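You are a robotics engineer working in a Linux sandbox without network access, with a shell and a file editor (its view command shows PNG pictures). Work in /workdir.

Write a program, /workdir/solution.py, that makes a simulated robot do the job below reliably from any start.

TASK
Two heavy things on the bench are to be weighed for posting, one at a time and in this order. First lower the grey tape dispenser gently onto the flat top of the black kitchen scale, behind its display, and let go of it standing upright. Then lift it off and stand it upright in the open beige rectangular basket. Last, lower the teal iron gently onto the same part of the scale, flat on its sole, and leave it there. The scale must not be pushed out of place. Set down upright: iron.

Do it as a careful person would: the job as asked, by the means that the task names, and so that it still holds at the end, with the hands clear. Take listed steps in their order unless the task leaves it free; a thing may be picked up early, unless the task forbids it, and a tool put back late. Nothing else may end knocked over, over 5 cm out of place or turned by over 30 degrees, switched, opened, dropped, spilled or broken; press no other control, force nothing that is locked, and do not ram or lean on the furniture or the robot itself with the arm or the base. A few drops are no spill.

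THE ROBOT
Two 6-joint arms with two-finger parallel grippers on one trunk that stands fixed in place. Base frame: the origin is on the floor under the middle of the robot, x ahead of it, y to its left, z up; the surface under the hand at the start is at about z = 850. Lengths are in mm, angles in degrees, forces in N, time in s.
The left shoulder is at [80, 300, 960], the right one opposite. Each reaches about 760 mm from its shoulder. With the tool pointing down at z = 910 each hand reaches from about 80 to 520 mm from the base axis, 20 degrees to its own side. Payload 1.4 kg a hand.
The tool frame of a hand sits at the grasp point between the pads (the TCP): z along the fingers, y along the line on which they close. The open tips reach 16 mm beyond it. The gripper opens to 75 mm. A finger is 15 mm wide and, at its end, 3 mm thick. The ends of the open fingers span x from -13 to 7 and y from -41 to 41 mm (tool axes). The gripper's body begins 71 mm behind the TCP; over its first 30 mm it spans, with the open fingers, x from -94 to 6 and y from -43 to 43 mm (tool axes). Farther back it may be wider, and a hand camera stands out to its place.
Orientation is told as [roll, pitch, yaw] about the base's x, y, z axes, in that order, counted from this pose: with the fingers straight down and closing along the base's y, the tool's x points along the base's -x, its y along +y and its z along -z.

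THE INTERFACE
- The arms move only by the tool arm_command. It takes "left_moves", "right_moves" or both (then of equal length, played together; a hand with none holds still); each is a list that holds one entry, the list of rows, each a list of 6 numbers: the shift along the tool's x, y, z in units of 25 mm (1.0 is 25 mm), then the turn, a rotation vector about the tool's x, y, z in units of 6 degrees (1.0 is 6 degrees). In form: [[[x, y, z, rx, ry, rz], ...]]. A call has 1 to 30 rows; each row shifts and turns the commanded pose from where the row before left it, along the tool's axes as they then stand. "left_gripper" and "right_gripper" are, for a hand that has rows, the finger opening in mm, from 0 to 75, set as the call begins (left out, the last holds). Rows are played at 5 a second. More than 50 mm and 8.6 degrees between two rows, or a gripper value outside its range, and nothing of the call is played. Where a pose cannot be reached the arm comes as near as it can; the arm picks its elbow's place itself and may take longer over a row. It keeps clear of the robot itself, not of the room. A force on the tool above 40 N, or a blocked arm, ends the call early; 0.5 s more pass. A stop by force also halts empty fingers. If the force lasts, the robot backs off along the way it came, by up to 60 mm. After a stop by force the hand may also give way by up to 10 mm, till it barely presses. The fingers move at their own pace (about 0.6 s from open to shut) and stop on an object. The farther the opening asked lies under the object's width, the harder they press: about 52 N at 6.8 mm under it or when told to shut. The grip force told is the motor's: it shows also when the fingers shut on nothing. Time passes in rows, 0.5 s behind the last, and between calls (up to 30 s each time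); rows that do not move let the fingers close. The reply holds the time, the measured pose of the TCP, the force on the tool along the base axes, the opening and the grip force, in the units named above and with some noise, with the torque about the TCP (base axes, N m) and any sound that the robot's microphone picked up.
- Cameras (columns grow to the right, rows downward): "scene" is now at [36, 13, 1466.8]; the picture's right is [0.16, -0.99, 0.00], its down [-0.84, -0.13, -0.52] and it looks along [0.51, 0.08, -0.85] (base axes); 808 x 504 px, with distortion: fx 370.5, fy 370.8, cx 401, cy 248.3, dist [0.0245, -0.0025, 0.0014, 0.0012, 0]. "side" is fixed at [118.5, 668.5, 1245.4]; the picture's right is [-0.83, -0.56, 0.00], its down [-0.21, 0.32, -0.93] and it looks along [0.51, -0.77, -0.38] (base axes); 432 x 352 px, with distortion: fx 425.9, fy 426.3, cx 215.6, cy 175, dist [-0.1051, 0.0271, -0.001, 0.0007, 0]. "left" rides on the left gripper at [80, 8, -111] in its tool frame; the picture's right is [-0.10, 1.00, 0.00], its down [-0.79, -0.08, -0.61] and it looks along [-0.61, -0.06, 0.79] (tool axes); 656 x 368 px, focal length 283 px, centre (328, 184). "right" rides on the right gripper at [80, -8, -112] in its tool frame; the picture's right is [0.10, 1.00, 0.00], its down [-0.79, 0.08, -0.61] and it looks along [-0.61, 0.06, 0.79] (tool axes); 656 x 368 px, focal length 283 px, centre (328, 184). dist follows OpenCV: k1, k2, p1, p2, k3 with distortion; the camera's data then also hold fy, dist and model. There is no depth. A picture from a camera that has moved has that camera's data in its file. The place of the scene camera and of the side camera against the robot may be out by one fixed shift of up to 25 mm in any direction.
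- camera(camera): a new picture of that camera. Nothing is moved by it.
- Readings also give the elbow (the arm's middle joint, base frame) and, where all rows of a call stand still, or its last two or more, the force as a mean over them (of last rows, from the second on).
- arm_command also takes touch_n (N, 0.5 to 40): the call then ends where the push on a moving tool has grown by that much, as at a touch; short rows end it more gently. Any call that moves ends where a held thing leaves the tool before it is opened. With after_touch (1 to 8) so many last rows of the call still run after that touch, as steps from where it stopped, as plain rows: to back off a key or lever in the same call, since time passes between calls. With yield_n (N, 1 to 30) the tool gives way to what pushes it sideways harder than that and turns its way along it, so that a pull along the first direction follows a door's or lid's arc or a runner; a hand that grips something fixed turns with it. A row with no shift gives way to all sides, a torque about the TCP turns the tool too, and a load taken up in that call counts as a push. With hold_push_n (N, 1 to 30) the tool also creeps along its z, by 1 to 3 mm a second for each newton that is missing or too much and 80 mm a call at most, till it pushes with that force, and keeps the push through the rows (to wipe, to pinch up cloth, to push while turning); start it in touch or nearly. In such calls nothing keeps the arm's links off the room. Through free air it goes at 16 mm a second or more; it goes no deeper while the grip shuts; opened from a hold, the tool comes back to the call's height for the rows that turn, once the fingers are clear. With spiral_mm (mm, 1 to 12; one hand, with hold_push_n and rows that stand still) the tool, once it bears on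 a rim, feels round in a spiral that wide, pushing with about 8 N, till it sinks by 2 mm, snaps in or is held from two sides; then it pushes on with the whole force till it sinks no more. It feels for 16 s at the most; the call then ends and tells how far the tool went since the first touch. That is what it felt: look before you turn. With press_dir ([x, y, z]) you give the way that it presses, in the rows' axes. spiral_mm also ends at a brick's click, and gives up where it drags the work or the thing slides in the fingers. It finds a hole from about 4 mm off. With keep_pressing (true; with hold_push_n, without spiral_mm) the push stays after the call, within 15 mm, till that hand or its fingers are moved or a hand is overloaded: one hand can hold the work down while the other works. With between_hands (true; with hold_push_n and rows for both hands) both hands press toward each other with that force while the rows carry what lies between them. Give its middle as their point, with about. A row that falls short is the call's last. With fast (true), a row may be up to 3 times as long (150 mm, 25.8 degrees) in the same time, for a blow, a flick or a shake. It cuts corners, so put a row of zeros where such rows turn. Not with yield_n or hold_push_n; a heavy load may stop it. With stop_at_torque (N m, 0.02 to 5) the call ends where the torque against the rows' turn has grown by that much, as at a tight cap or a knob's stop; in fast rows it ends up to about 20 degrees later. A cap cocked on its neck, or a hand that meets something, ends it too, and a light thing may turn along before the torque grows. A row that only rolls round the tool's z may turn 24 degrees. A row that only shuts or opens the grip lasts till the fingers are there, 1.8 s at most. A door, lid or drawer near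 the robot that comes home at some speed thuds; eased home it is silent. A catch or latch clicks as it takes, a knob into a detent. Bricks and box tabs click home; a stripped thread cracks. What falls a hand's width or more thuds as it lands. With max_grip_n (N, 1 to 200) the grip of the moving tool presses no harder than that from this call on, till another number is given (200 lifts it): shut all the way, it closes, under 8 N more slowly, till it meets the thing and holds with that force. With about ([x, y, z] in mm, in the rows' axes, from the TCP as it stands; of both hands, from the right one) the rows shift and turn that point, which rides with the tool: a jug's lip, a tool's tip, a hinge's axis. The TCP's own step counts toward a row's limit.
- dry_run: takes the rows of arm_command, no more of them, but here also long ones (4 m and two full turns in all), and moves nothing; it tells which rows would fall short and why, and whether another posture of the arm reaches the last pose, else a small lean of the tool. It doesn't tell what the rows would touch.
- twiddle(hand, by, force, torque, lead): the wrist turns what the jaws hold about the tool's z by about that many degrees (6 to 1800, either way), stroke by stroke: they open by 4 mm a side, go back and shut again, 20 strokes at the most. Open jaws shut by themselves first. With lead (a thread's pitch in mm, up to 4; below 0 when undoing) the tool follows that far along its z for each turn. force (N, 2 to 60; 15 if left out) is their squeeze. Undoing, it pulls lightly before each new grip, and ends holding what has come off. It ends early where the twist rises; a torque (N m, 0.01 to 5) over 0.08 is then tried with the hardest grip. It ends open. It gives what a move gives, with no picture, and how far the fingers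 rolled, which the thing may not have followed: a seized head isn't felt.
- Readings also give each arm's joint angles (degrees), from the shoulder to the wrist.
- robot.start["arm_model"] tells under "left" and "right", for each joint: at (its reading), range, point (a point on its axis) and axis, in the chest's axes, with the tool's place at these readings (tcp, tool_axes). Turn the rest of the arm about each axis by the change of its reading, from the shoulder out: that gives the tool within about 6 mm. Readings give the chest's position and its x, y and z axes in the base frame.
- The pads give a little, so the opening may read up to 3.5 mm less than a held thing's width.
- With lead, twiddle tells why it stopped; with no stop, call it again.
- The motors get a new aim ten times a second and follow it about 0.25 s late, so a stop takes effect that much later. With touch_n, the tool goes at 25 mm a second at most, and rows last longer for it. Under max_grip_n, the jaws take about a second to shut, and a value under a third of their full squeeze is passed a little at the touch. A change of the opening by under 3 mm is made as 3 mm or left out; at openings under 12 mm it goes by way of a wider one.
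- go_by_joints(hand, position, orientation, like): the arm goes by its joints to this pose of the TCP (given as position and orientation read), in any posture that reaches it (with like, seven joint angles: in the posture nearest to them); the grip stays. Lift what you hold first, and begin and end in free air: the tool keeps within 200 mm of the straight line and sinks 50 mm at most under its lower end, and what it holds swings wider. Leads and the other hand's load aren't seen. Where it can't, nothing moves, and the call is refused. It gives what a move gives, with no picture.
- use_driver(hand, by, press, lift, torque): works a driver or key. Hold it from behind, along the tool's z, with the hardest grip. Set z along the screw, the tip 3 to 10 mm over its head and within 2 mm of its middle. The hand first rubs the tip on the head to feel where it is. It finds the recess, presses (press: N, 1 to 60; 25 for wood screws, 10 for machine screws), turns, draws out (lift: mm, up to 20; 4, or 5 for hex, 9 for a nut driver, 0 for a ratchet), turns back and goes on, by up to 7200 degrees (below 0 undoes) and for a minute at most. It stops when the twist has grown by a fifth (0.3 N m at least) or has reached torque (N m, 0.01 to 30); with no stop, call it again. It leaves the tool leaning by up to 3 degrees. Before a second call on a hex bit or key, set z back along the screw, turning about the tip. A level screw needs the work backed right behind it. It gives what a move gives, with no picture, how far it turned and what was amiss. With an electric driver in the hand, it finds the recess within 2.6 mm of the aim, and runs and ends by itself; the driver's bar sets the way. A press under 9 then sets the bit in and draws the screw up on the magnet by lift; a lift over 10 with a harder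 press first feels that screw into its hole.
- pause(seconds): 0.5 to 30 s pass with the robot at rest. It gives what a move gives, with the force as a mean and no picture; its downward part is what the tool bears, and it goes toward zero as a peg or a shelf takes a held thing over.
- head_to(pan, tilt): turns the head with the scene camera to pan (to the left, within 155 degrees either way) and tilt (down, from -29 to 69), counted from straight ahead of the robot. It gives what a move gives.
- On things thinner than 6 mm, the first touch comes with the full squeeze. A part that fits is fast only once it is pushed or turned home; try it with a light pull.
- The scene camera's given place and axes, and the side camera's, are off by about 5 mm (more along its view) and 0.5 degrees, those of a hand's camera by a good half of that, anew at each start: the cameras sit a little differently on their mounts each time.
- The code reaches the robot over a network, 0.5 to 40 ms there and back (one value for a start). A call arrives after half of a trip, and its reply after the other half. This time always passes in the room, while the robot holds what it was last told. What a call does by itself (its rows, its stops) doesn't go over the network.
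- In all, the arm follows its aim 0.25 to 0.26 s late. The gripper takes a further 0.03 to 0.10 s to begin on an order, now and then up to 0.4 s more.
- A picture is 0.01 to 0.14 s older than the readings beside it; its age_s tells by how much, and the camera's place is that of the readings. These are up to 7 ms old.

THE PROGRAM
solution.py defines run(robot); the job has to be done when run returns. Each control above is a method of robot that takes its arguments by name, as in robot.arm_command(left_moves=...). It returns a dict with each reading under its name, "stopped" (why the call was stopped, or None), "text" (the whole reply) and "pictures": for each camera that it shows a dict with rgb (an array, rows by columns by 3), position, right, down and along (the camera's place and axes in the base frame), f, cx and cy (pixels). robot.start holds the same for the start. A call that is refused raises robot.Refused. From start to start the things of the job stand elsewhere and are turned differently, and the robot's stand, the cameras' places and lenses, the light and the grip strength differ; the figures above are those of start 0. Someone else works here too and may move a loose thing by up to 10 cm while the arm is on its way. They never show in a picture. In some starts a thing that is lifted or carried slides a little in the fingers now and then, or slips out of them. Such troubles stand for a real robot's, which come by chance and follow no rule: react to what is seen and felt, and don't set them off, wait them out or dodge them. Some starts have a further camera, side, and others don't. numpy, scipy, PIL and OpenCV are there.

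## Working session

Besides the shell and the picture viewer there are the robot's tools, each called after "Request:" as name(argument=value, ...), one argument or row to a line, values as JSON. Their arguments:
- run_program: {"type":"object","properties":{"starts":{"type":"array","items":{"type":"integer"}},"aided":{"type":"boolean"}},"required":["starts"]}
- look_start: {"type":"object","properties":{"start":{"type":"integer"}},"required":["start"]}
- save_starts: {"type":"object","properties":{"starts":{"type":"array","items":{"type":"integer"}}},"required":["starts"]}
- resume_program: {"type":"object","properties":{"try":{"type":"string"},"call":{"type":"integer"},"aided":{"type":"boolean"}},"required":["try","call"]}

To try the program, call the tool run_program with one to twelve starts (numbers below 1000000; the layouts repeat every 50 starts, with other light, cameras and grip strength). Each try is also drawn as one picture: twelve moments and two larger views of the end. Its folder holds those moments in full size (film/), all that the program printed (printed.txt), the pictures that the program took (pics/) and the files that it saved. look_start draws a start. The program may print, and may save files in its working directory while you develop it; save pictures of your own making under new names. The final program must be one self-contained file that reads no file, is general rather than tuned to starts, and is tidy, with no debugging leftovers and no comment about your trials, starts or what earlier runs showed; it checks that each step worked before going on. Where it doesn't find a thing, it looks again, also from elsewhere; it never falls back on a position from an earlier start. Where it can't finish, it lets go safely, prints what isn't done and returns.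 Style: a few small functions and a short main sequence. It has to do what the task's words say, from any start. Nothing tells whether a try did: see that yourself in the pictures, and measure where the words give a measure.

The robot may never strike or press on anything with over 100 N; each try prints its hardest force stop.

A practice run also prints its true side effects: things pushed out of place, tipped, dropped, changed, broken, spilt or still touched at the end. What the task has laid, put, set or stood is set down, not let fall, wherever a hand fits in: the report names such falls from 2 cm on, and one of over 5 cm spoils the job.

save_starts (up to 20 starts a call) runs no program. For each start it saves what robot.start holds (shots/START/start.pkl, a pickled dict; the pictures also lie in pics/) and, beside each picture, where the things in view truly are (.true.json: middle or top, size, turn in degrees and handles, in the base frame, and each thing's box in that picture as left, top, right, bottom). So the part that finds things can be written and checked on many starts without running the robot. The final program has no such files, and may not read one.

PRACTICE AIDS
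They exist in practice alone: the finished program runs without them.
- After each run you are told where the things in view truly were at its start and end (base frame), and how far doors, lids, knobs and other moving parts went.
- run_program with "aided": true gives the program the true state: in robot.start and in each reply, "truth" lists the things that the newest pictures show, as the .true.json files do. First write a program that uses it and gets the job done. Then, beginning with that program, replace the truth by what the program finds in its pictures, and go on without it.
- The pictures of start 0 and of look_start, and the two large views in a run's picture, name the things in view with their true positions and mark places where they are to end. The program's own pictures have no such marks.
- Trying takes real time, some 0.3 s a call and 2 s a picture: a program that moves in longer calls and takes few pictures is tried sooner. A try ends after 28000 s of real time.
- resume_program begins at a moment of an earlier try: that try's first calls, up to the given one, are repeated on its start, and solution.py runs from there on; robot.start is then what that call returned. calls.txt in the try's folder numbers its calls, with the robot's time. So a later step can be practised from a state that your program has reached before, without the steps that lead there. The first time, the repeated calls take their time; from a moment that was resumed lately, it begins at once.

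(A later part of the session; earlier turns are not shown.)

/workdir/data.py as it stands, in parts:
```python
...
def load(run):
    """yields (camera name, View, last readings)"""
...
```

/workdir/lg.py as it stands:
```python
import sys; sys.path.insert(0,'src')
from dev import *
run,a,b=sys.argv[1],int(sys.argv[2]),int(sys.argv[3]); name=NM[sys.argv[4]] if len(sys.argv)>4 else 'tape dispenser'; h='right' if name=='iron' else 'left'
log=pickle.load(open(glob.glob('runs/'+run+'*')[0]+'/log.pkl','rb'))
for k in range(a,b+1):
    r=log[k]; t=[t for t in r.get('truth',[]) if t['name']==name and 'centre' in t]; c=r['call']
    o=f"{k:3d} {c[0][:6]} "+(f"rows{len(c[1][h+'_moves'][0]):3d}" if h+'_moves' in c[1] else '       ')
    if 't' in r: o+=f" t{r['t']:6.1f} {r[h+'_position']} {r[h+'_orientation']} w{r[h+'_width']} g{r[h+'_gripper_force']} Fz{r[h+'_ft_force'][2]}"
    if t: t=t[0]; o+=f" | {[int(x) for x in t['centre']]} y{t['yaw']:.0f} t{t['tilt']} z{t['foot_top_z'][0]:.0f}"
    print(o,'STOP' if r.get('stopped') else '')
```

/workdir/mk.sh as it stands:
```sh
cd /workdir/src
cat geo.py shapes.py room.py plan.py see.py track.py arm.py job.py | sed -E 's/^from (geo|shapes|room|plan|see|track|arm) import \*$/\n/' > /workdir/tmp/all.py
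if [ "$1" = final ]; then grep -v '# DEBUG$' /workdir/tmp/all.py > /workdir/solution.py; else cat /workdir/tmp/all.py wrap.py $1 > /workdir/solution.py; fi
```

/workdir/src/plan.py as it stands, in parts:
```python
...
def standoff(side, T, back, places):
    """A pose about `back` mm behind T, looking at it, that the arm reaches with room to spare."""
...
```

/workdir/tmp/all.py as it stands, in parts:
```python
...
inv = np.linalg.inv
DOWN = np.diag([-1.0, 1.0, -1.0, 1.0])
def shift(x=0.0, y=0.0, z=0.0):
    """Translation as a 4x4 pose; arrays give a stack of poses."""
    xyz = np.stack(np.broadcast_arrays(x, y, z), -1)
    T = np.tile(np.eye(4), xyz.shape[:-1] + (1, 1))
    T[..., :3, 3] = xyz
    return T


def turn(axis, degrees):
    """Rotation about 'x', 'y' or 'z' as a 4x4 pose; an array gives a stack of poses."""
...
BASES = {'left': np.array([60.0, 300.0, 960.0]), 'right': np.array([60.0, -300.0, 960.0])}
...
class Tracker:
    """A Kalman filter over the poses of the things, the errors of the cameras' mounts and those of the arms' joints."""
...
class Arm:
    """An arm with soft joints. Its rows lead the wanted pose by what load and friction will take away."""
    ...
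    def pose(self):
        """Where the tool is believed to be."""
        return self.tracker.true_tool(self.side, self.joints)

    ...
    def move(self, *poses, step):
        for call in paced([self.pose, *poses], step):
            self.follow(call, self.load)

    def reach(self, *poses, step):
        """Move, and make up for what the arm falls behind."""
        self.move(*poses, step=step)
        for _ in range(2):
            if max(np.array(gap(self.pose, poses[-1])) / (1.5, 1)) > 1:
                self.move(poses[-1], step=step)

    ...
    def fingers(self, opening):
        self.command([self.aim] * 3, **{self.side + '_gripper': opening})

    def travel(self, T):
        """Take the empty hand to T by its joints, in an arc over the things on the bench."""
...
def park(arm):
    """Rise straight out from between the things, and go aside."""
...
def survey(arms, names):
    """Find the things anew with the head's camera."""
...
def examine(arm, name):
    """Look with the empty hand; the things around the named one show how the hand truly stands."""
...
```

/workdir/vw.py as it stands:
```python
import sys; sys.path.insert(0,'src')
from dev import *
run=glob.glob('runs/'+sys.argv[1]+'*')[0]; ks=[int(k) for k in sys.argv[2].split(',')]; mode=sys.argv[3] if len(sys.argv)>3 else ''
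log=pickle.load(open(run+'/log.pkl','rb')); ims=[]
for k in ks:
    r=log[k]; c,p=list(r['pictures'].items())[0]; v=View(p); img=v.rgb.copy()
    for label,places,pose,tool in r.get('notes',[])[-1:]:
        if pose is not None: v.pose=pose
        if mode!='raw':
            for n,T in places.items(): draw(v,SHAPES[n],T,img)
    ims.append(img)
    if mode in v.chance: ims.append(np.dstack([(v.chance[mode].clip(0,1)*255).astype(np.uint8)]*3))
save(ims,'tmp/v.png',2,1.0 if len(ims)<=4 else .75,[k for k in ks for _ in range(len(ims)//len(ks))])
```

```bash
cd /workdir; cat > o.sh <<'E'
# short view of a run's log
for d in runs/$1*; do echo "== $d"; grep -v -E "${2:-NOTHING}" $d/out.txt | sed -E 's/\|sc\[[^|]*//; s/ +/ /g; s/stopped in row/row/; s/; the commanded pose.*//' | cut -c1-150; done
E
sh o.sh 018
```

```text
== runs/018_start8
 8 19.2 survey |ba[33 -8 0]-3 |ir[ 24 -13 0]-0 |di[29 -2 0]-1
PLAN dispenser ['scale', 'basket'] 0.72 [10. 0. 23.] 30 spot [18. -0.] 125
 10 29.9 examine dispenser m0.62 n289 x 2.2 d[-7.7 -2.6 2.1] |ba[ 14 -12 0]-3 |di[ 9 -8 0]-0 z850 t0
 12 32.7 examine dispenser m0.57 n397 x 0.3 d[ 0.1 -0.1 -0.2] |ba[ 13 -11 0]-3 |di[ 8 -9 0]-0 z850 t0
 17 41.1 held dispenser m0.36 n367 x 0.0 d[-0.2 0.1 -0.1] w58 grip[10.2 -0.1 22.9] rot[-0. 1.3 -0.5] |ba[ 12 -10 0]-3 |di[ 9 -8 -1]0 z850 t0
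 20 46.0 held dispenser m0.36 n367 x 0.0 d[0. 0.2 0. ] w58 grip[10.1 0. 22.9] rot[ 0. 0.1 -0.1] |ba[12 -9 0]-3 |di[ 9 -7 1]-0 z889 t1
 21 51.2 over off[0.5 0.9 3.5] [ 0.2 -0.3 0.2]
 22 51.2 held dispenser m0.48 n372 x 0.0 d[-0.4 0.3 0. ] w58 grip[ 9.5 -0.1 22.9] rot[ 0. -0.2 0.3] |ba[ 10 -10 0]-2 |di[ 7 -9 3]-1 z893 t1
 23 54.0 near off[-0.9 -1.3 1.7] [-0. -0.1 -0.4]
 24 56.9 touch off[0.4 0.6 2.4] [-0.3 0.1 0.2]
 25 58.0 relax off[-0.7 0.4 1.1] [-0.1 0.2 0.3]
 28 63.6 examine dispenser m0.68 n317 x 1.0 d[-0.2 1.4 2.1] |ba[ 7 -10 0]-1 |di[ 6 -9 0]-1 z868 t0
 30 68.0 examine basket m0.54 n109 x 0.4 d[-1.2 -0.3 -0.2] |ba[ 6 -9 0]-1 z850 t0
 32 70.5 examine basket m0.61 n142 x 0.8 d[-0.3 -0.5 -0. ] |ba[ 6 -9 0]-1 z850 t0
PLAN dispenser ['basket'] 0.61 [36. 0. 63.] 66 spot [ 0. -6.] 12
 34 74.7 examine dispenser m0.51 n190 x 0.3 d[-0.4 -0.1 0.8] |ba[ 5 -9 0]-1 |di[ 5 -9 0]-1 z868 t0
 36 78.9 examine dispenser m0.65 n320 x 1.0 d[-0.3 0.6 1.8] |ba[ 5 -9 0]-1 |di[ 5 -9 0]-1 z868 t0
 39 86.7 held dispenser m0.32 n296 x 0.0 d[ 1. -3.6 3.2] w57 grip[37.9 -0.5 61.1] rot[ 0.2 -2. 0.5] |ba[ 5 -9 0]-1 |di[ 6 -11 2]-1 z868 t0
 42 90.9 held dispenser m0.36 n300 x 0.0 d[ 0.3 -0.5 0.3] w57 grip[38.2 -0.2 61. ] rot[-0.5 -0.4 -0.4] |ba[ 5 -9 0]-1 |di[ 5 -9 6]-0 z881 t3
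 43 97.0 over off[ 1.6 0.6 -4.6] [0.4 0.1 0.4]
 44 97.0 held dispenser m0.30 n335 x 0.0 d[ 0.4 0.7 -1.5] w57 grip[42. -0.2 59.4] rot[ 0.4 4.2 -0.5] |ba[ 5 -9 0]-1 |di[ 8 -11 12]0 z925 t7
 45 100.0 above off[-0.3 -0.7 0.6] [-0.1 -0.1 -0.5]
 46 103.6 in off[-0. -0.2 4.5] [-0.1 -0.6 0.1]
 47 106.4 near off[1.3 0.2 2.6] [ 0.3 -0.1 -0.1]
 48 109.3 touch off[ 4.4 -1.6 4.4] [-0.9 -2. -0.5]
 49 110.7 relax off[ 3.7 -1.1 0.8] [-0.8 -1.2 -0.3]
 52 116.2 examine dispenser m0.59 n 17 x 0.4 d[2.5 2.5 0.3] |ba[ 5 -9 0]-1 |di[ 4 -15 0]-0 z856 t0
Trouble: the dispenser is not where it was.
 61 135.4 survey |ba[ 5 -11 0]-1 |ir[ 0 -14 0]-1 |di[ 7 -13 0]-0
PLAN iron ['scale'] 0.09 [ 15.9 1. 120.8] 33 spot [18. -0.] -95
 65 142.9 examine iron m0.57 n154 x 4.4 d[ 6.7 13.9 -11.9] |ba[ 6 -9 0]-1 |ir[ 2 -12 0]-1 z850 t0
 67 146.1 examine iron m0.57 n223 x 0.6 d[-1.5 -1.7 1.2] |ba[ 6 -9 0]-1 |ir[ 2 -12 0]-1 z850 t0
 70 151.6 held iron m0.64 n193 x 1.0 d[-17.5 6.2 -2.7] w28 grip[ 14.8 0.4 121.8] rot[-1.7 7.6 1.6] |ba[ 6 -9 0]-1 |ir[-18 -6 -6]-3 z850 t0
 73 156.4 held iron m0.52 n191 x 0.0 d[ 1.6 -1.6 -1. ] w28 grip[ 15.7 0.3 122.9] rot[-0.2 -0.6 -0. ] |ba[ 6 -9 0]-1 |ir[-6 -9 16]-2 z870 t8
 75 167.9 over off[ 0.1 -1.1 3.4] [-0. -0.4 -0.1]
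 76 167.9 held iron m0.59 n189 x 0.0 d[-3. -0.5 -0.9] w28 grip[ 16.1 1.2 123.7] rot[ 0.9 0.5 -0.7] |ba[ 5 -11 0]-1 |ir[ 4 -17 7]-2 z880 t8
 77 170.6 near off[ 1.6 2.3 -5. ] [-0.1 0.5 0.2]
 78 172.9 touch off[0.6 0. 3.5] [ 0.6 -0.8 -0.1]
 79 174.0 relax off[ -8.3 -9.5 -12.8] [-2.7 1.7 -0.3]
 82 179.5 examine iron m0.56 n159 x 2.2 d[-1.5 2. -3.7] |ba[ 5 -12 0]-1 |ir[ 4 -14 0]-1 z868 t0
END 189.7
```

```bash
cd /workdir; python3 lg.py 018 69 80 iron | cut -c1-140; python3 - <<'E'
import pickle
log=pickle.load(open('/workdir/runs/018_start8/log.pkl','rb'))
for k in range(69,83):
    print(k,[(t['centre'],t['yaw']) for t in log[k].get('truth',[]) if t['name']=='kitchen scale'],end=' ')
E
python3 vw.py 018 39,44,70,76
```

```text
 69 arm_co rows  3 t 151.6 [532.2, -289.9, 956.8] [-7.3, -30.4, -32.0] w27.9 g60.1 Fz0.2 | [542, -292, 926] y146 t0 z850 
 70 camera         | [542, -292, 926] y146 t0 z850 
 71 arm_co rows  4 t 153.6 [532.7, -290.1, 959.1] [-7.0, -30.8, -32.1] w27.9 g60.5 Fz-5.5 | [542, -292, 926] y146 t0 z850 
 72 arm_co rows 11 t 156.4 [537.0, -287.3, 999.3] [-5.0, -37.9, -31.2] w27.9 g59.5 Fz-10.1 | [551, -293, 967] y148 t8 z870 
 73 camera         | [551, -293, 967] y148 t8 z870 
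 74 arm_co rows 24 t 162.5 [497.5, -159.5, 1009.4] [-3.5, -38.5, 26.3] w27.9 g59.7 Fz-13.7 | [510, -149, 975] y-154 t8 z879 
 75 arm_co rows 24 t 167.9 [480.1, -21.5, 1012.2] [-4.2, -39.3, 87.0] w27.9 g59.9 Fz-15.5 | [479, -4, 976] y-93 t8 z880 
 76 camera         | [479, -4, 976] y-93 t8 z880 
 77 arm_co rows  7 t 170.6 [475.9, -10.8, 998.1] [-4.2, -41.5, 86.2] w27.9 g60.0 Fz-9.8 | [475, 8, 961] y-94 t10 z861 
 78 arm_co rows  9 t 172.9 [474.9, -13.1, 996.6] [-5.8, -42.3, 87.0] w27.9 g60.1 Fz-8.3 | [473, 7, 960] y-94 t10 z860 
 79 arm_co rows  3 t 174.0 [466.3, -22.5, 980.1] [-2.9, -38.8, 84.8] w27.9 g59.9 Fz-0.8 | [464, -10, 946] y-96 t2 z867 
 80 arm_co rows  3 t 175.4 [472.6, -15.2, 989.0] [-4.9, -41.1, 86.4] w75.0 g0.2 Fz-1.7 | [462, -10, 944] y-95 t0 z868 
69 [([460.0, 0.0, 859.0], -90.0)] 70 [([460.0, 0.0, 859.0], -90.0)] 71 [([460.0, 0.0, 859.0], -90.0)] 72 [([460.0, 0.0, 859.0], -90.0)] 73 [([460.0, 0.0, 859.0], -90.0)] 74 [([460.0, 0.0, 859.0], -90.0)] 75 [([460.0, 0.0, 859.0], -90.0)] 76 [([460.0, 0.0, 859.0], -90.0)] 77 [([460.0, 0.0, 859.0], -90.0)] 78 [([460.0, 0.0, 859.0], -90.0)] 79 [([455.0, 14.0, 859.0], -83.0)] 80 [([455.0, 14.0, 859.0], -83.0)] 81 [([455.0, 14.0, 859.0], -83.0)] 82 [([455.0, 14.0, 859.0], -83.0)] 
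```

View /workdir/tmp/v.png

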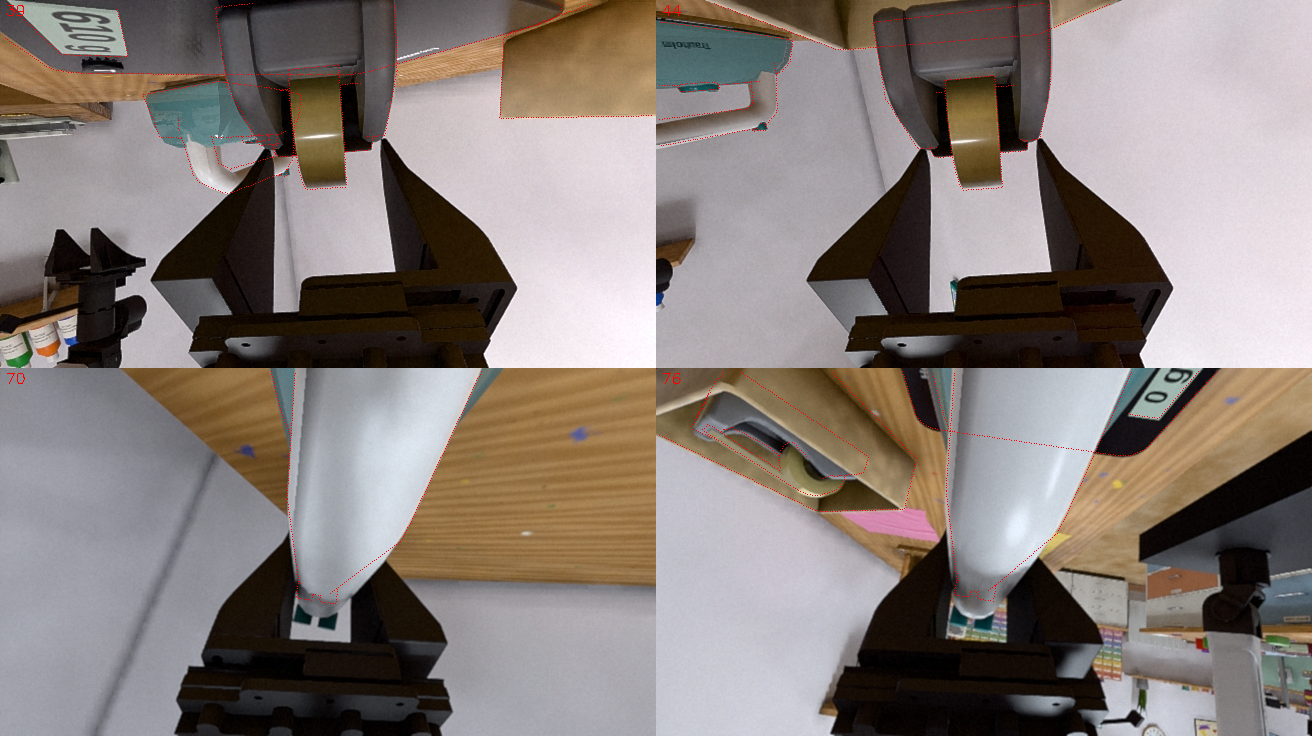

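```bash
cd /workdir; cat > src/x9.py <<'E'
def _run(robot):
    tracker = Tracker()
    arms = {side: Arm(robot, side, tracker) for side in BASES}
    for arm in arms.values(): park(arm)
    survey(arms, ['scale', 'basket', 'iron', 'dispenser'])
    arm=arms['left']; P=tracker.places; n='dispenser'
    def G(x,z,t): return shift(x,0,z)@turn('z',180)@turn('y',-t)@DOWN
    for x,t,zs in [(0,0,range(76,45,-3)),(-25,0,range(76,42,-3)),(-45,0,range(76,42,-3)),(28,0,range(79,54,-3)),(58,0,range(76,42,-3)),(36,40,range(78,56,-3))]:
        arm.travel(standoff('left',P[n]@G(x,30,max(t,20)),130,P)); examine(arm,n)
        arm.move(standoff('left',P[n]@G(x,30,max(t,20)),70,P),step=20); examine(arm,n)
        o=f'x{x} t{t}:'
        for z in zs:
            arm.reach(P[n]@G(x,z,t),step=10); g=inv(P[n])@arm.pose; arm.fingers(0); w=arm.opening; arm.fingers(75)
            o+=f' ({g[0,3]:.0f},{g[2,3]:.1f}) w{w:.0f}'
            if w>52: break
        print(o); arm.move(shift(z=40)@arm.pose,step=20)
E
sh mk.sh x9.py
```

```text
(no output)
```

Request:
run_program(
  starts=[19],
  aided=true,
)

```text
start 19: the program ran to its end; ended at 100 s after 47 calls; force stops 0; side effects: tape is still touched; picture: runs/019_start19/film.png
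truly, at the start (base frame, mm): tape dispenser middle [469.0, 129.0, 886.0], turned 125.0 degrees; kitchen scale pan top [528.0, -50.0, 868.0], turned -90.0 degrees; scrap basket top [714.0, 159.0, 856.0], turned -2.0 degrees; iron middle [493.0, -299.0, 926.0], turned -14.0 degrees; felt square middle [492.0, 388.0, 851.0], its own corners [[400.0, 498.0, 851.0], [381.0, 302.0, 851.0], [578.0, 282.0, 852.0], [598.0, 478.0, 851.0]], 100% lying open; iron heat dial middle [508.0, -303.0, 929.0], turned to 0.0 degrees (shut 0.0, open 270.0); kitchen scale tare button middle [424.0, -105.0, 869.0], slid to -0.0 (shut 0.0, open 2.0); kitchen scale middle [510.0, -50.0, 859.0], turned -90.0 degrees; scrap basket middle [714.0, 159.0, 885.0], turned -2.0 degrees; linen square middle [765.0, 386.0, 851.0], its own corners [[656.0, 483.0, 852.0], [665.0, 288.0, 851.0], [862.0, 296.0, 853.0], [853.0, 490.0, 853.0]], 100% lying open; tailors chalk drawer middle [586.0, -3.0, 688.0], slid to 0.0 (shut 0.0, open 382.0); drum carder crank middle [596.0, 670.0, 996.0], turned to 0.0 degrees (shut 0.0, open 360.0)
truly, at the end (base frame, mm): tape dispenser middle [483.0, 126.0, 887.0], turned 127.0 degrees; kitchen scale pan top [528.0, -50.0, 868.0], turned -90.0 degrees; iron middle [493.0, -299.0, 926.0], turned -14.0 degrees; kitchen scale middle [510.0, -50.0, 859.0], turned -90.0 degrees; kitchen scale tare button middle [424.0, -105.0, 869.0], slid to -0.0 (shut 0.0, open 2.0); scrap basket middle [714.0, 159.0, 885.0], turned -2.0 degrees; tailors chalk drawer middle [586.0, -3.0, 688.0], slid to 0.0 (shut 0.0, open 382.0); foil board middle [220.0, -700.0, 852.0], turned -180.0 degrees; embossing mill crank middle [100.0, -783.0, 1001.0], turned to 0.0 degrees (shut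 0.0, open 1080.0); felt square middle [492.0, 388.0, 851.0], its own corners [[400.0, 498.0, 851.0], [381.0, 302.0, 851.0], [578.0, 282.0, 852.0], [598.0, 478.0, 851.0]], 100% lying open; iron heat dial middle [508.0, -303.0, 929.0], turned to 0.0 degrees (shut 0.0, open 270.0); linen square middle [765.0, 386.0, 851.0], its own corners [[656.0, 483.0, 852.0], [665.0, 288.0, 851.0], [862.0, 296.0, 853.0], [853.0, 490.0, 853.0]], 100% lying open; big beads drawer middle [586.0, -3.0, 510.0], slid to 0.0 (shut 0.0, open 382.0); embossing mill bed middle [200.0, -900.0, 885.0], slid to 0.0 (shut 0.0, open 200.0); embossing mill pattern roll middle [100.0, -900.0, 916.0], turned to 0.0 degrees (shut 0.0, open 360.0)
truly, parts that move: iron heat dial turns from 0 (shut) to 270 (open) degrees: 0 at the start, 0 to 0 on the way, 0 at the end; kitchen scale tare button slides from 0 (shut) to 2 (open) mm: -0 at the start, -0 to -0 on the way, -0 at the end; tailors chalk drawer slides from 0 (shut) to 382 (open) mm: 0 at the start, 0 to 0 on the way, 0 at the end; drum carder crank turns from 0 (shut) to 360 (open) degrees: 0 at the start, 0 to 0 on the way, 0 at the end; embossing mill crank turns from 0 (shut) to 1080 (open) degrees: 0 at the start, 0 to 0 on the way, 0 at the end; embossing mill bed slides from 0 (shut) to 200 (open) mm: 0 at the start, 0 to 0 on the way, 0 at the end; embossing mill pattern roll turns from 0 (shut) to 360 (open) degrees: 0 at the start, 0 to 0 on the way, 0 at the end; big beads drawer slides from 0 (shut) to 382 (open) mm: 0 at the start, 0 to 0 on the way, 0 at the end
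```

```bash
cd /workdir; grep -v examine runs/019*/out.txt | cut -c1-300; grep examine runs/019*/out.txt | sed -E 's/\|sc\[[^|]*//; s/ +/ /g' | head -4
```

```text
  8  18.8 survey             |sc[ 20 -23   0]-0 |ba[ 30 -20   0]-2 |ir[ 21 -27   0]-0 |di[ 23 -19   0]-1
x0 t0: (-11,73.9) w19 (-8,77.4) w19 (0,70.9) w19 (-0,65.9) w19 (0,64.9) w19 (1,58.0) w58
   !! 100.1 stopped in row 3 (left hand): the held thing left the tool; the commanded pose is now the measured one []
Traceback (most recent call last):
  File "solution.py", line 1144, in run
    try: _run(_spy)
         ~~~~^^^^^^
  File "solution.py", line 1159, in _run
    arm.reach(P[n]@G(x,z,t),step=10); g=inv(P[n])@arm.pose; arm.fingers(0); w=arm.opening; arm.fingers(75)
                                                            ~~~~~~~~~~~^^^
  File "solution.py", line 856, in fingers
    self.command([self.aim] * 3, **{self.side + '_gripper': opening})
    ~~~~~~~~~~~~^^^^^^^^^^^^^^^^^^^^^^^^^^^^^^^^^^^^^^^^^^^^^^^^^^^^^
  File "solution.py", line 820, in command
    self.read(self.robot.arm_command(**{self.side + '_moves': [rows[first:first + 30]]}, **options))
    ~~~~~~~~~^^^^^^^^^^^^^^^^^^^^^^^^^^^^^^^^^^^^^^^^^^^^^^^^^^^^^^^^^^^^^^^^^^^^^^^^^^^^^^^^^^^^^^^
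  File "solution.py", line 799, in read
    raise Trouble(reply['stopped'] or 'the arm fell short')
<run_path>.Trouble: stopped in row 3 (left hand): the held thing left the tool; the commanded pose is now the measured one
END 100.1
 10 30.2 examine dispenser m0.68 n298 x 1.3 d[-5.2 1.1 -1. ] |ba[ 8 -6 0]-0 |di[ 4 -5 0]-1 z850 t0
 12 32.9 examine dispenser m0.73 n429 x 0.9 d[-0.6 -0.2 -1.8] |ba[ 4 -4 0]-0 |di[ 1 -3 0]-1 z850 t0
 41 86.0 examine dispenser m0.68 n307 x13.5 d[ 4.2 -0.2 1.8] |ba[ 1 -3 0]-0 |di[-4 1 0]-2 z850 t0
 43 88.9 examine dispenser m0.69 n398 x 9.0 d[ 2.9 -2. 0.3] |ba[ 1 -3 0]-0 |di[-4 1 0]-2 z850 t0
```

```bash
cd /workdir; python3 lg.py 019 12 47 | cut -c1-140; cat runs/011_start17/out.txt | cut -c1-170 | sed -n 1,40p
```

```text
 12 camera         | [469, 129, 886] y125 t0 z850 
 13 arm_co rows 12 t  36.1 [478.4, 118.8, 926.2] [0.6, -3.1, -54.4] w75.0 g0.0 Fz0.4 | [469, 129, 886] y125 t0 z850 
 14 arm_co rows  7 t  38.0 [480.1, 117.9, 924.9] [0.7, -3.3, -54.3] w75.0 g0.1 Fz-2.3 | [469, 129, 886] y125 t0 z850 
 15 arm_co rows  7 t  39.9 [483.1, 117.2, 923.5] [0.9, -3.7, -54.3] w75.0 g0.0 Fz-3.1 | [469, 129, 886] y125 t0 z850 
 16 arm_co rows  3 t  41.4 [481.3, 116.6, 921.7] [0.6, -3.3, -54.1] w18.9 g56.9 Fz-0.7 | [472, 130, 887] y125 t2 z850 
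 17 arm_co rows  3 t  43.8 [481.8, 115.2, 921.6] [0.6, -3.6, -54.1] w75.0 g0.1 Fz-1.2 | [471, 129, 886] y125 t0 z850 
 18 arm_co rows  7 t  45.7 [473.8, 122.9, 917.0] [-0.1, -1.0, -54.3] w75.0 g0.0 Fz-1.2 | [471, 129, 886] y125 t0 z850 
 19 arm_co rows  6 t  47.5 [474.0, 121.4, 923.7] [0.0, -2.1, -54.7] w75.0 g0.0 Fz-1.9 | [471, 129, 886] y125 t0 z850 
 20 arm_co rows  6 t  49.2 [479.5, 118.9, 927.0] [0.7, -3.4, -54.3] w75.0 g0.1 Fz-0.8 | [471, 129, 886] y125 t0 z850 
 21 arm_co rows  3 t  50.7 [477.9, 119.0, 924.8] [0.3, -3.0, -54.0] w18.9 g57.2 Fz-0.6 | [472, 129, 886] y125 t1 z850 
 22 arm_co rows  3 t  53.1 [478.8, 117.6, 924.7] [0.4, -3.3, -54.1] w75.0 g0.1 Fz-0.9 | [472, 129, 886] y125 t0 z850 
 23 arm_co rows  7 t  55.0 [470.3, 124.3, 915.3] [-0.8, -0.4, -54.3] w75.0 g0.2 Fz0.4 | [472, 129, 886] y125 t0 z850 
 24 arm_co rows  6 t  56.8 [470.7, 122.4, 920.3] [-0.4, -1.1, -54.4] w75.0 g0.1 Fz-0.7 | [472, 129, 886] y125 t0 z850 
 25 arm_co rows  3 t  58.3 [472.2, 121.7, 922.0] [-0.2, -1.5, -54.4] w18.9 g57.1 Fz-0.1 | [471, 129, 886] y124 t0 z850 
 26 arm_co rows  3 t  60.2 [473.0, 121.3, 921.8] [0.0, -1.7, -54.3] w75.0 g0.0 Fz-1.8 | [472, 129, 886] y124 t0 z850 
 27 arm_co rows  6 t  61.9 [469.9, 124.6, 916.5] [-0.7, -0.6, -54.4] w75.0 g0.1 Fz1.4 | [472, 129, 886] y124 t0 z850 
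 28 arm_co rows  6 t  63.7 [471.0, 122.2, 915.3] [-0.5, -1.0, -54.2] w75.0 g0.0 Fz0.9 | [472, 129, 886] y124 t0 z850 
 29 arm_co rows  3 t  65.2 [471.1, 122.6, 913.4] [-0.3, -0.9, -54.3] w18.6 g57.1 Fz1.1 | [471, 128, 886] y124 t1 z850 
 30 arm_co rows  3 t  66.7 [471.0, 122.4, 913.4] [-0.3, -0.9, -54.4] w75.0 g0.1 Fz0.9 | [472, 129, 886] y124 t0 z850 
 31 arm_co rows  6 t  68.5 [471.5, 122.7, 914.4] [-0.6, -1.3, -54.2] w75.0 g0.0 Fz-2.3 | [472, 129, 886] y124 t0 z850 
 32 arm_co rows  3 t  70.0 [472.7, 123.2, 914.8] [-0.3, -1.4, -54.1] w18.6 g56.8 Fz1.5 | [471, 128, 886] y124 t0 z850 
 33 arm_co rows  3 t  71.5 [472.5, 122.5, 915.2] [-0.5, -1.4, -54.1] w75.0 g0.1 Fz1.4 | [472, 129, 886] y124 t0 z850 
 34 arm_co rows  6 t  73.2 [469.6, 122.6, 908.1] [-0.7, -0.9, -54.5] w75.0 g0.1 Fz-0.3 | [472, 129, 886] y124 t0 z850 
 35 arm_co rows  6 t  75.0 [470.6, 123.4, 913.4] [-0.4, -1.0, -54.4] w75.0 g0.0 Fz-2.0 | [472, 129, 886] y124 t0 z850 
 36 arm_co rows  6 t  76.7 [471.2, 123.1, 907.4] [-0.5, -0.9, -54.2] w75.0 g0.0 Fz1.6 | [472, 129, 886] y124 t0 z850 
 37 arm_co rows  3 t  78.0 [471.5, 123.6, 908.3] [-0.4, -0.8, -54.3] w57.6 g57.0 Fz0.2 | [472, 128, 886] y124 t0 z850 
 38 arm_co rows  3 t  79.4 [471.2, 123.9, 908.5] [-0.4, -0.7, -54.2] w75.0 g0.0 Fz-0.9 | [472, 129, 886] y124 t0 z850 
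 39 arm_co rows  8 t  81.5 [522.3, 99.6, 924.3] [5.1, -11.1, -54.8] w75.0 g0.2 Fz-3.0 | [472, 128, 886] y125 t0 z850 
 40 arm_co rows 20 t  86.0 [461.0, 138.8, 1003.6] [-0.7, -21.5, -54.4] w75.0 g0.0 Fz0.1 | [475, 125, 886] y127 t0 z850 
 41 camera         | [475, 125, 886] y127 t0 z850 
 42 arm_co rows 10 t  88.9 [479.4, 113.8, 951.9] [-0.5, -13.4, -53.4] w75.0 g0.2 Fz-0.5 | [475, 125, 886] y127 t0 z850 
 43 camera         | [475, 125, 886] y127 t0 z850 
 44 arm_co rows 12 t  92.1 [517.6, 83.1, 888.5] [3.1, -9.0, -53.3] w75.0 g0.0 Fz-2.9 | [477, 125, 886] y129 t0 z850 
 45 arm_co rows 13 t  95.2 [523.5, 83.7, 893.6] [4.3, -10.1, -53.8] w75.0 g0.0 Fz-2.4 | [480, 125, 886] y130 t0 z850 
 46 arm_co rows 13 t  98.3 [523.5, 83.7, 892.9] [3.8, -10.3, -53.3] w75.0 g0.1 Fz-2.9 | [480, 125, 886] y131 t0 z850 
 47 arm_co rows  3 t 100.1 [521.9, 75.6, 897.8] [2.2, -12.1, -52.1] w37.8 g57.4 Fz-0.7 | [483, 126, 887] y127 t3 z850 STOP
goto     3.5 err [-0.6 -0.6 -1.1] w 75.0 0.0 | [455, 143, 886] -177 0 850  
goto     7.2 err [ 0.9  0.1 -1.3] w 75.0 0.2 | [455, 143, 886] -177 0 850  
goto    10.2 err [2.4 0.9 5.2] w 75.0 0.0 | [455, 143, 886] -177 0 850  
GRIP (32, 67, 68)
        15.3 err [ 0.9 -1.8 -2.8] w 75.0 0.0 | [455, 143, 886] -177 0 850  
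   fit 0.17 0.51 [ 8.6 -0.3  2.9] [-0.2  0.4  2. ]
   fit 0.12 0.52 [ 1.3  0.2 -2.4] [-0.1 -0.1  0.4]
   fit 0.36 0.35 [-0.8  0.8  1. ] [ 0.3  1.5 -0.1]
shut    23.9 err [-0.5  0.6 -3.4] w 19.0 52.0 | [455, 143, 886] -177 0 850  
   held 0.3 [32.2 -0.6 63.2] [ 0.1  0.2 -0.2] lean 2.0
lift    27.4 err [ 0.9  1.4 -4.4] w 19.0 51.8 | [455, 144, 914] -177 1 878  
   held 0.27 [32.3 -0.8 63.3] [ 0.  -0.1  0.4] lean 2.0
hold    33.0 err [1.6 1.3 3.2] w 19.0 51.8 | [457, 146, 923] -177 0 887  
   held 0.24 [32.4 -0.7 63.1] [ 0.  0. -0.] lean 1.4
down    36.4 err [ 3.6 -0.1  9. ] w 19.0 51.2 | [459, 145, 886] -177 0 850  
open    40.1 err [-0.4 -0.1 -1. ] w 75.0 0.0 | [459, 145, 886] -176 0 850  
GRIP (18, 62, 66)
        42.1 err [ 3.1  0.6 -0.3] w 75.0 0.1 | [459, 145, 886] -176 0 850  
   fit 0.17 0.48 [ 5.4 -1.4  2.3] [-0.6  0.6  1. ]
   fit 0.13 0.5 [ 4.2  1.4 -1.3] [ 0.4 -0.   0.8]
   fit 0.38 0.39 [-1.1  0.   0.4] [ 0.4  1.7 -0.4]
shut    50.6 err [1.  0.3 0.1] w 18.8 52.0 | [459, 145, 886] -176 0 850  
   held 0.37 [17.7 -0.4 62.4] [ 0.4  0.3 -0.4] lean 2.6
lift    54.3 err [ 1.6  0.7 -6.5] w 18.8 52.2 | [459, 145, 912] -176 1 875  
   held 0.36 [17.6 -0.8 62.3] [-0.  -0.2  0.2] lean 2.8
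hold    59.9 err [1.6 0.9 0.9] w 18.8 51.6 | [460, 147, 920] -176 0 884  
   held 0.3 [17.4 -0.7 62.5] [-0.3  0.1  0.2] lean 2.1
down    63.3 err [5.1 0.3 9.8] w 18.8 52.3 | [464, 145, 886] -176 0 850  
open    67.0 err [-0.8 -0.4 -1.6] w 74.8 0.1 | [464, 145, 886] -177 0 850  
GRIP (15, 33, 52)
        69.5 err [-1.8  1.8 -4. ] w 74.8 0.0 | [464, 145, 886] -177 0 850  
   fit 0.36 0.59 [9.4 0.9 0.7] [0.  0.1 2. ]
   fit 0.42 0.48 [-0.5 -0.5 -0.8] [0.7 0.6 0.3]
   fit 0.38 0.27 [-0.9 -2.1  0.1] [ 0.1  0.  -0.8]
shut    78.0 err [ 0.3  0.2 -1.3] w 58.0 52.0 | [463, 145, 886] -177 0 850  
   held 0.25 [14.6  0.4 31.5] [ 0.3 -0.4 -1. ] lean 1.3
lift    81.6 err [-0.4  0.7 -7.8] w 58.0 51.3 | [462, 146, 911] -177 1 874  
   held 0.27 [14.4  0.2 31.2] [-0.3 -0.2  0.2] lean 1.4
hold    87.2 err [-0.5 -1.1 -0.1] w 58.0 52.0 | [462, 144, 919] -177 0 883  
   held 0.26 [14.8  0.3 31.2] [ 0.1 -0.2 -0.2] lean 0.9
```

```bash
cd /workdir && ls && ls src && wc -l src/*.py && cat mk.sh && cat src/wrap.py && cat o.sh
```

```text
a1.py
a2.py
a3.py
a4.py
a5.py
a6.py
a7.py
a8.py
a9.py
b1.py
b2.py
c1.py
c2.py
c3.py
c4.py
c5.py
calib.py
cstat.py
data.py
kin.py
lg.py
lj.py
mk.sh
models.py
mont.py
o.sh
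old
p1.py
p2.py
pics
runs
shots
showc.py
solution.py
src
start0
t1.py
t2.py
tab.py
tmp
vis.py
vw.py
x1.py
x2.py
x3.py
x4.py
x5.py
x6.py
x7.py
x8.py
xlib.py
arm.py
cal.py
dev.py
geo.py
job.py
plan.py
room.py
see.py
shapes.py
track.py
wrap.py
x9.py
xarm.py
  135 src/arm.py
   36 src/cal.py
   30 src/dev.py
  150 src/geo.py
  216 src/job.py
  124 src/plan.py
   61 src/room.py
  211 src/see.py
   78 src/shapes.py
  123 src/track.py
   41 src/wrap.py
   16 src/x9.py
   66 src/xarm.py
 1287 total
cd /workdir/src
cat geo.py shapes.py room.py plan.py see.py track.py arm.py job.py | sed -E 's/^from (geo|shapes|room|plan|see|track|arm) import \*$/\n/' > /workdir/tmp/all.py
if [ "$1" = final ]; then grep -v '# DEBUG$' /workdir/tmp/all.py > /workdir/solution.py; else cat /workdir/tmp/all.py wrap.py $1 > /workdir/solution.py; fi


# ---- development wrapper
import sys, pickle, traceback
np.set_printoptions(precision=1, suppress=True, linewidth=220)
_NM = {'scale': 'kitchen scale', 'iron': 'iron', 'dispenser': 'tape dispenser', 'basket': 'scrap basket'}
class _Spy:
    def __init__(s, robot):
        s.robot = robot; s.start = robot.start; s.Refused = robot.Refused; s.log = []; s.truth = {}; s.t = 0; s.keep(robot.start)
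    def keep(s, r):
        s.log.append(r); s.t = r.get('t', s.t); s.truth.update({t['name']: t for t in r.get('truth', []) if 'centre' in t})
        odd = [(k, v) for k, v in r.items() if 'sound' in k or 'hear' in k or 'reach' in k or 'micro' in k]
        if r.get('stopped') or odd: print('   !!', s.t, r.get('stopped'), odd)
        return r
    def __getattr__(s, name):
        def call(**kw):
            r = getattr(s.robot, name)(**kw); r['call'] = (name, kw); return s.keep(r)
        return call
def _true(name):
    t = _spy.truth.get(_NM[name])
    return t and standing(t['centre'][0], t['centre'][1], t['foot_top_z'][0], t['yaw'] + 90 * (name == 'scale'))
def note(label, tracker, arm=None, view=None, grip=None, goal=None):
    o = f'{len(_spy.log) - 1:3d} {_spy.t:5.1f} {label:18s}'
    _spy.log[-1].setdefault('notes', []).append((label, {k: v.copy() for k, v in tracker.places.items()}, view and view.pose, arm and arm.pose))
    if view is not None: d = tracker.debug; o += f' m{d[1]:.2f} n{d[2]:3d} x{d[4]:4.1f} d{d[3][:3]}'
    if grip is not None:
        g = inv(tracker.places[label.split()[1]]) @ arm.pose; o += f' w{arm.opening:.0f} grip{g[:3, 3]} rot{np.degrees(rotvec(g @ inv(grip)))}'
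    if goal is not None: e = offset(arm.pose, goal); o += f' off{e[:3]} {np.degrees(e[3:])}'
    for n in (tracker.places if view is not None or arm is None else []):
        T = _true(n)
        if T is not None and (n in label or arm is None or n in ('scale', 'basket')):
            o += f' |{n[:2]}{(tracker.places[n] - T)[:3, 3].round().astype(int)}{wrap(yaw_of(tracker.places[n]) - yaw_of(T), 180):.0f}'
            if n in label: o += f' z{T[2, 3]:.0f} t{_spy.truth[_NM[n]]["tilt"]}'
    print(o)
_run = run
def run(robot):
    global _spy
    sys.stdout = open('out.txt', 'w', buffering=1); _spy = _Spy(robot)
    try: _run(_spy)
    except Exception: traceback.print_exc(file=sys.stdout)
    finally: print('END', _spy.t); pickle.dump(_spy.log, open('log.pkl', 'wb'))
# short view of a run's log
for d in runs/$1*; do echo "== $d"; grep -v -E "${2:-NOTHING}" $d/out.txt | sed -E 's/\|sc\[[^|]*//; s/ +/ /g; s/stopped in row/row/; s/; the commanded pose.*//' | cut -c1-150; done
```

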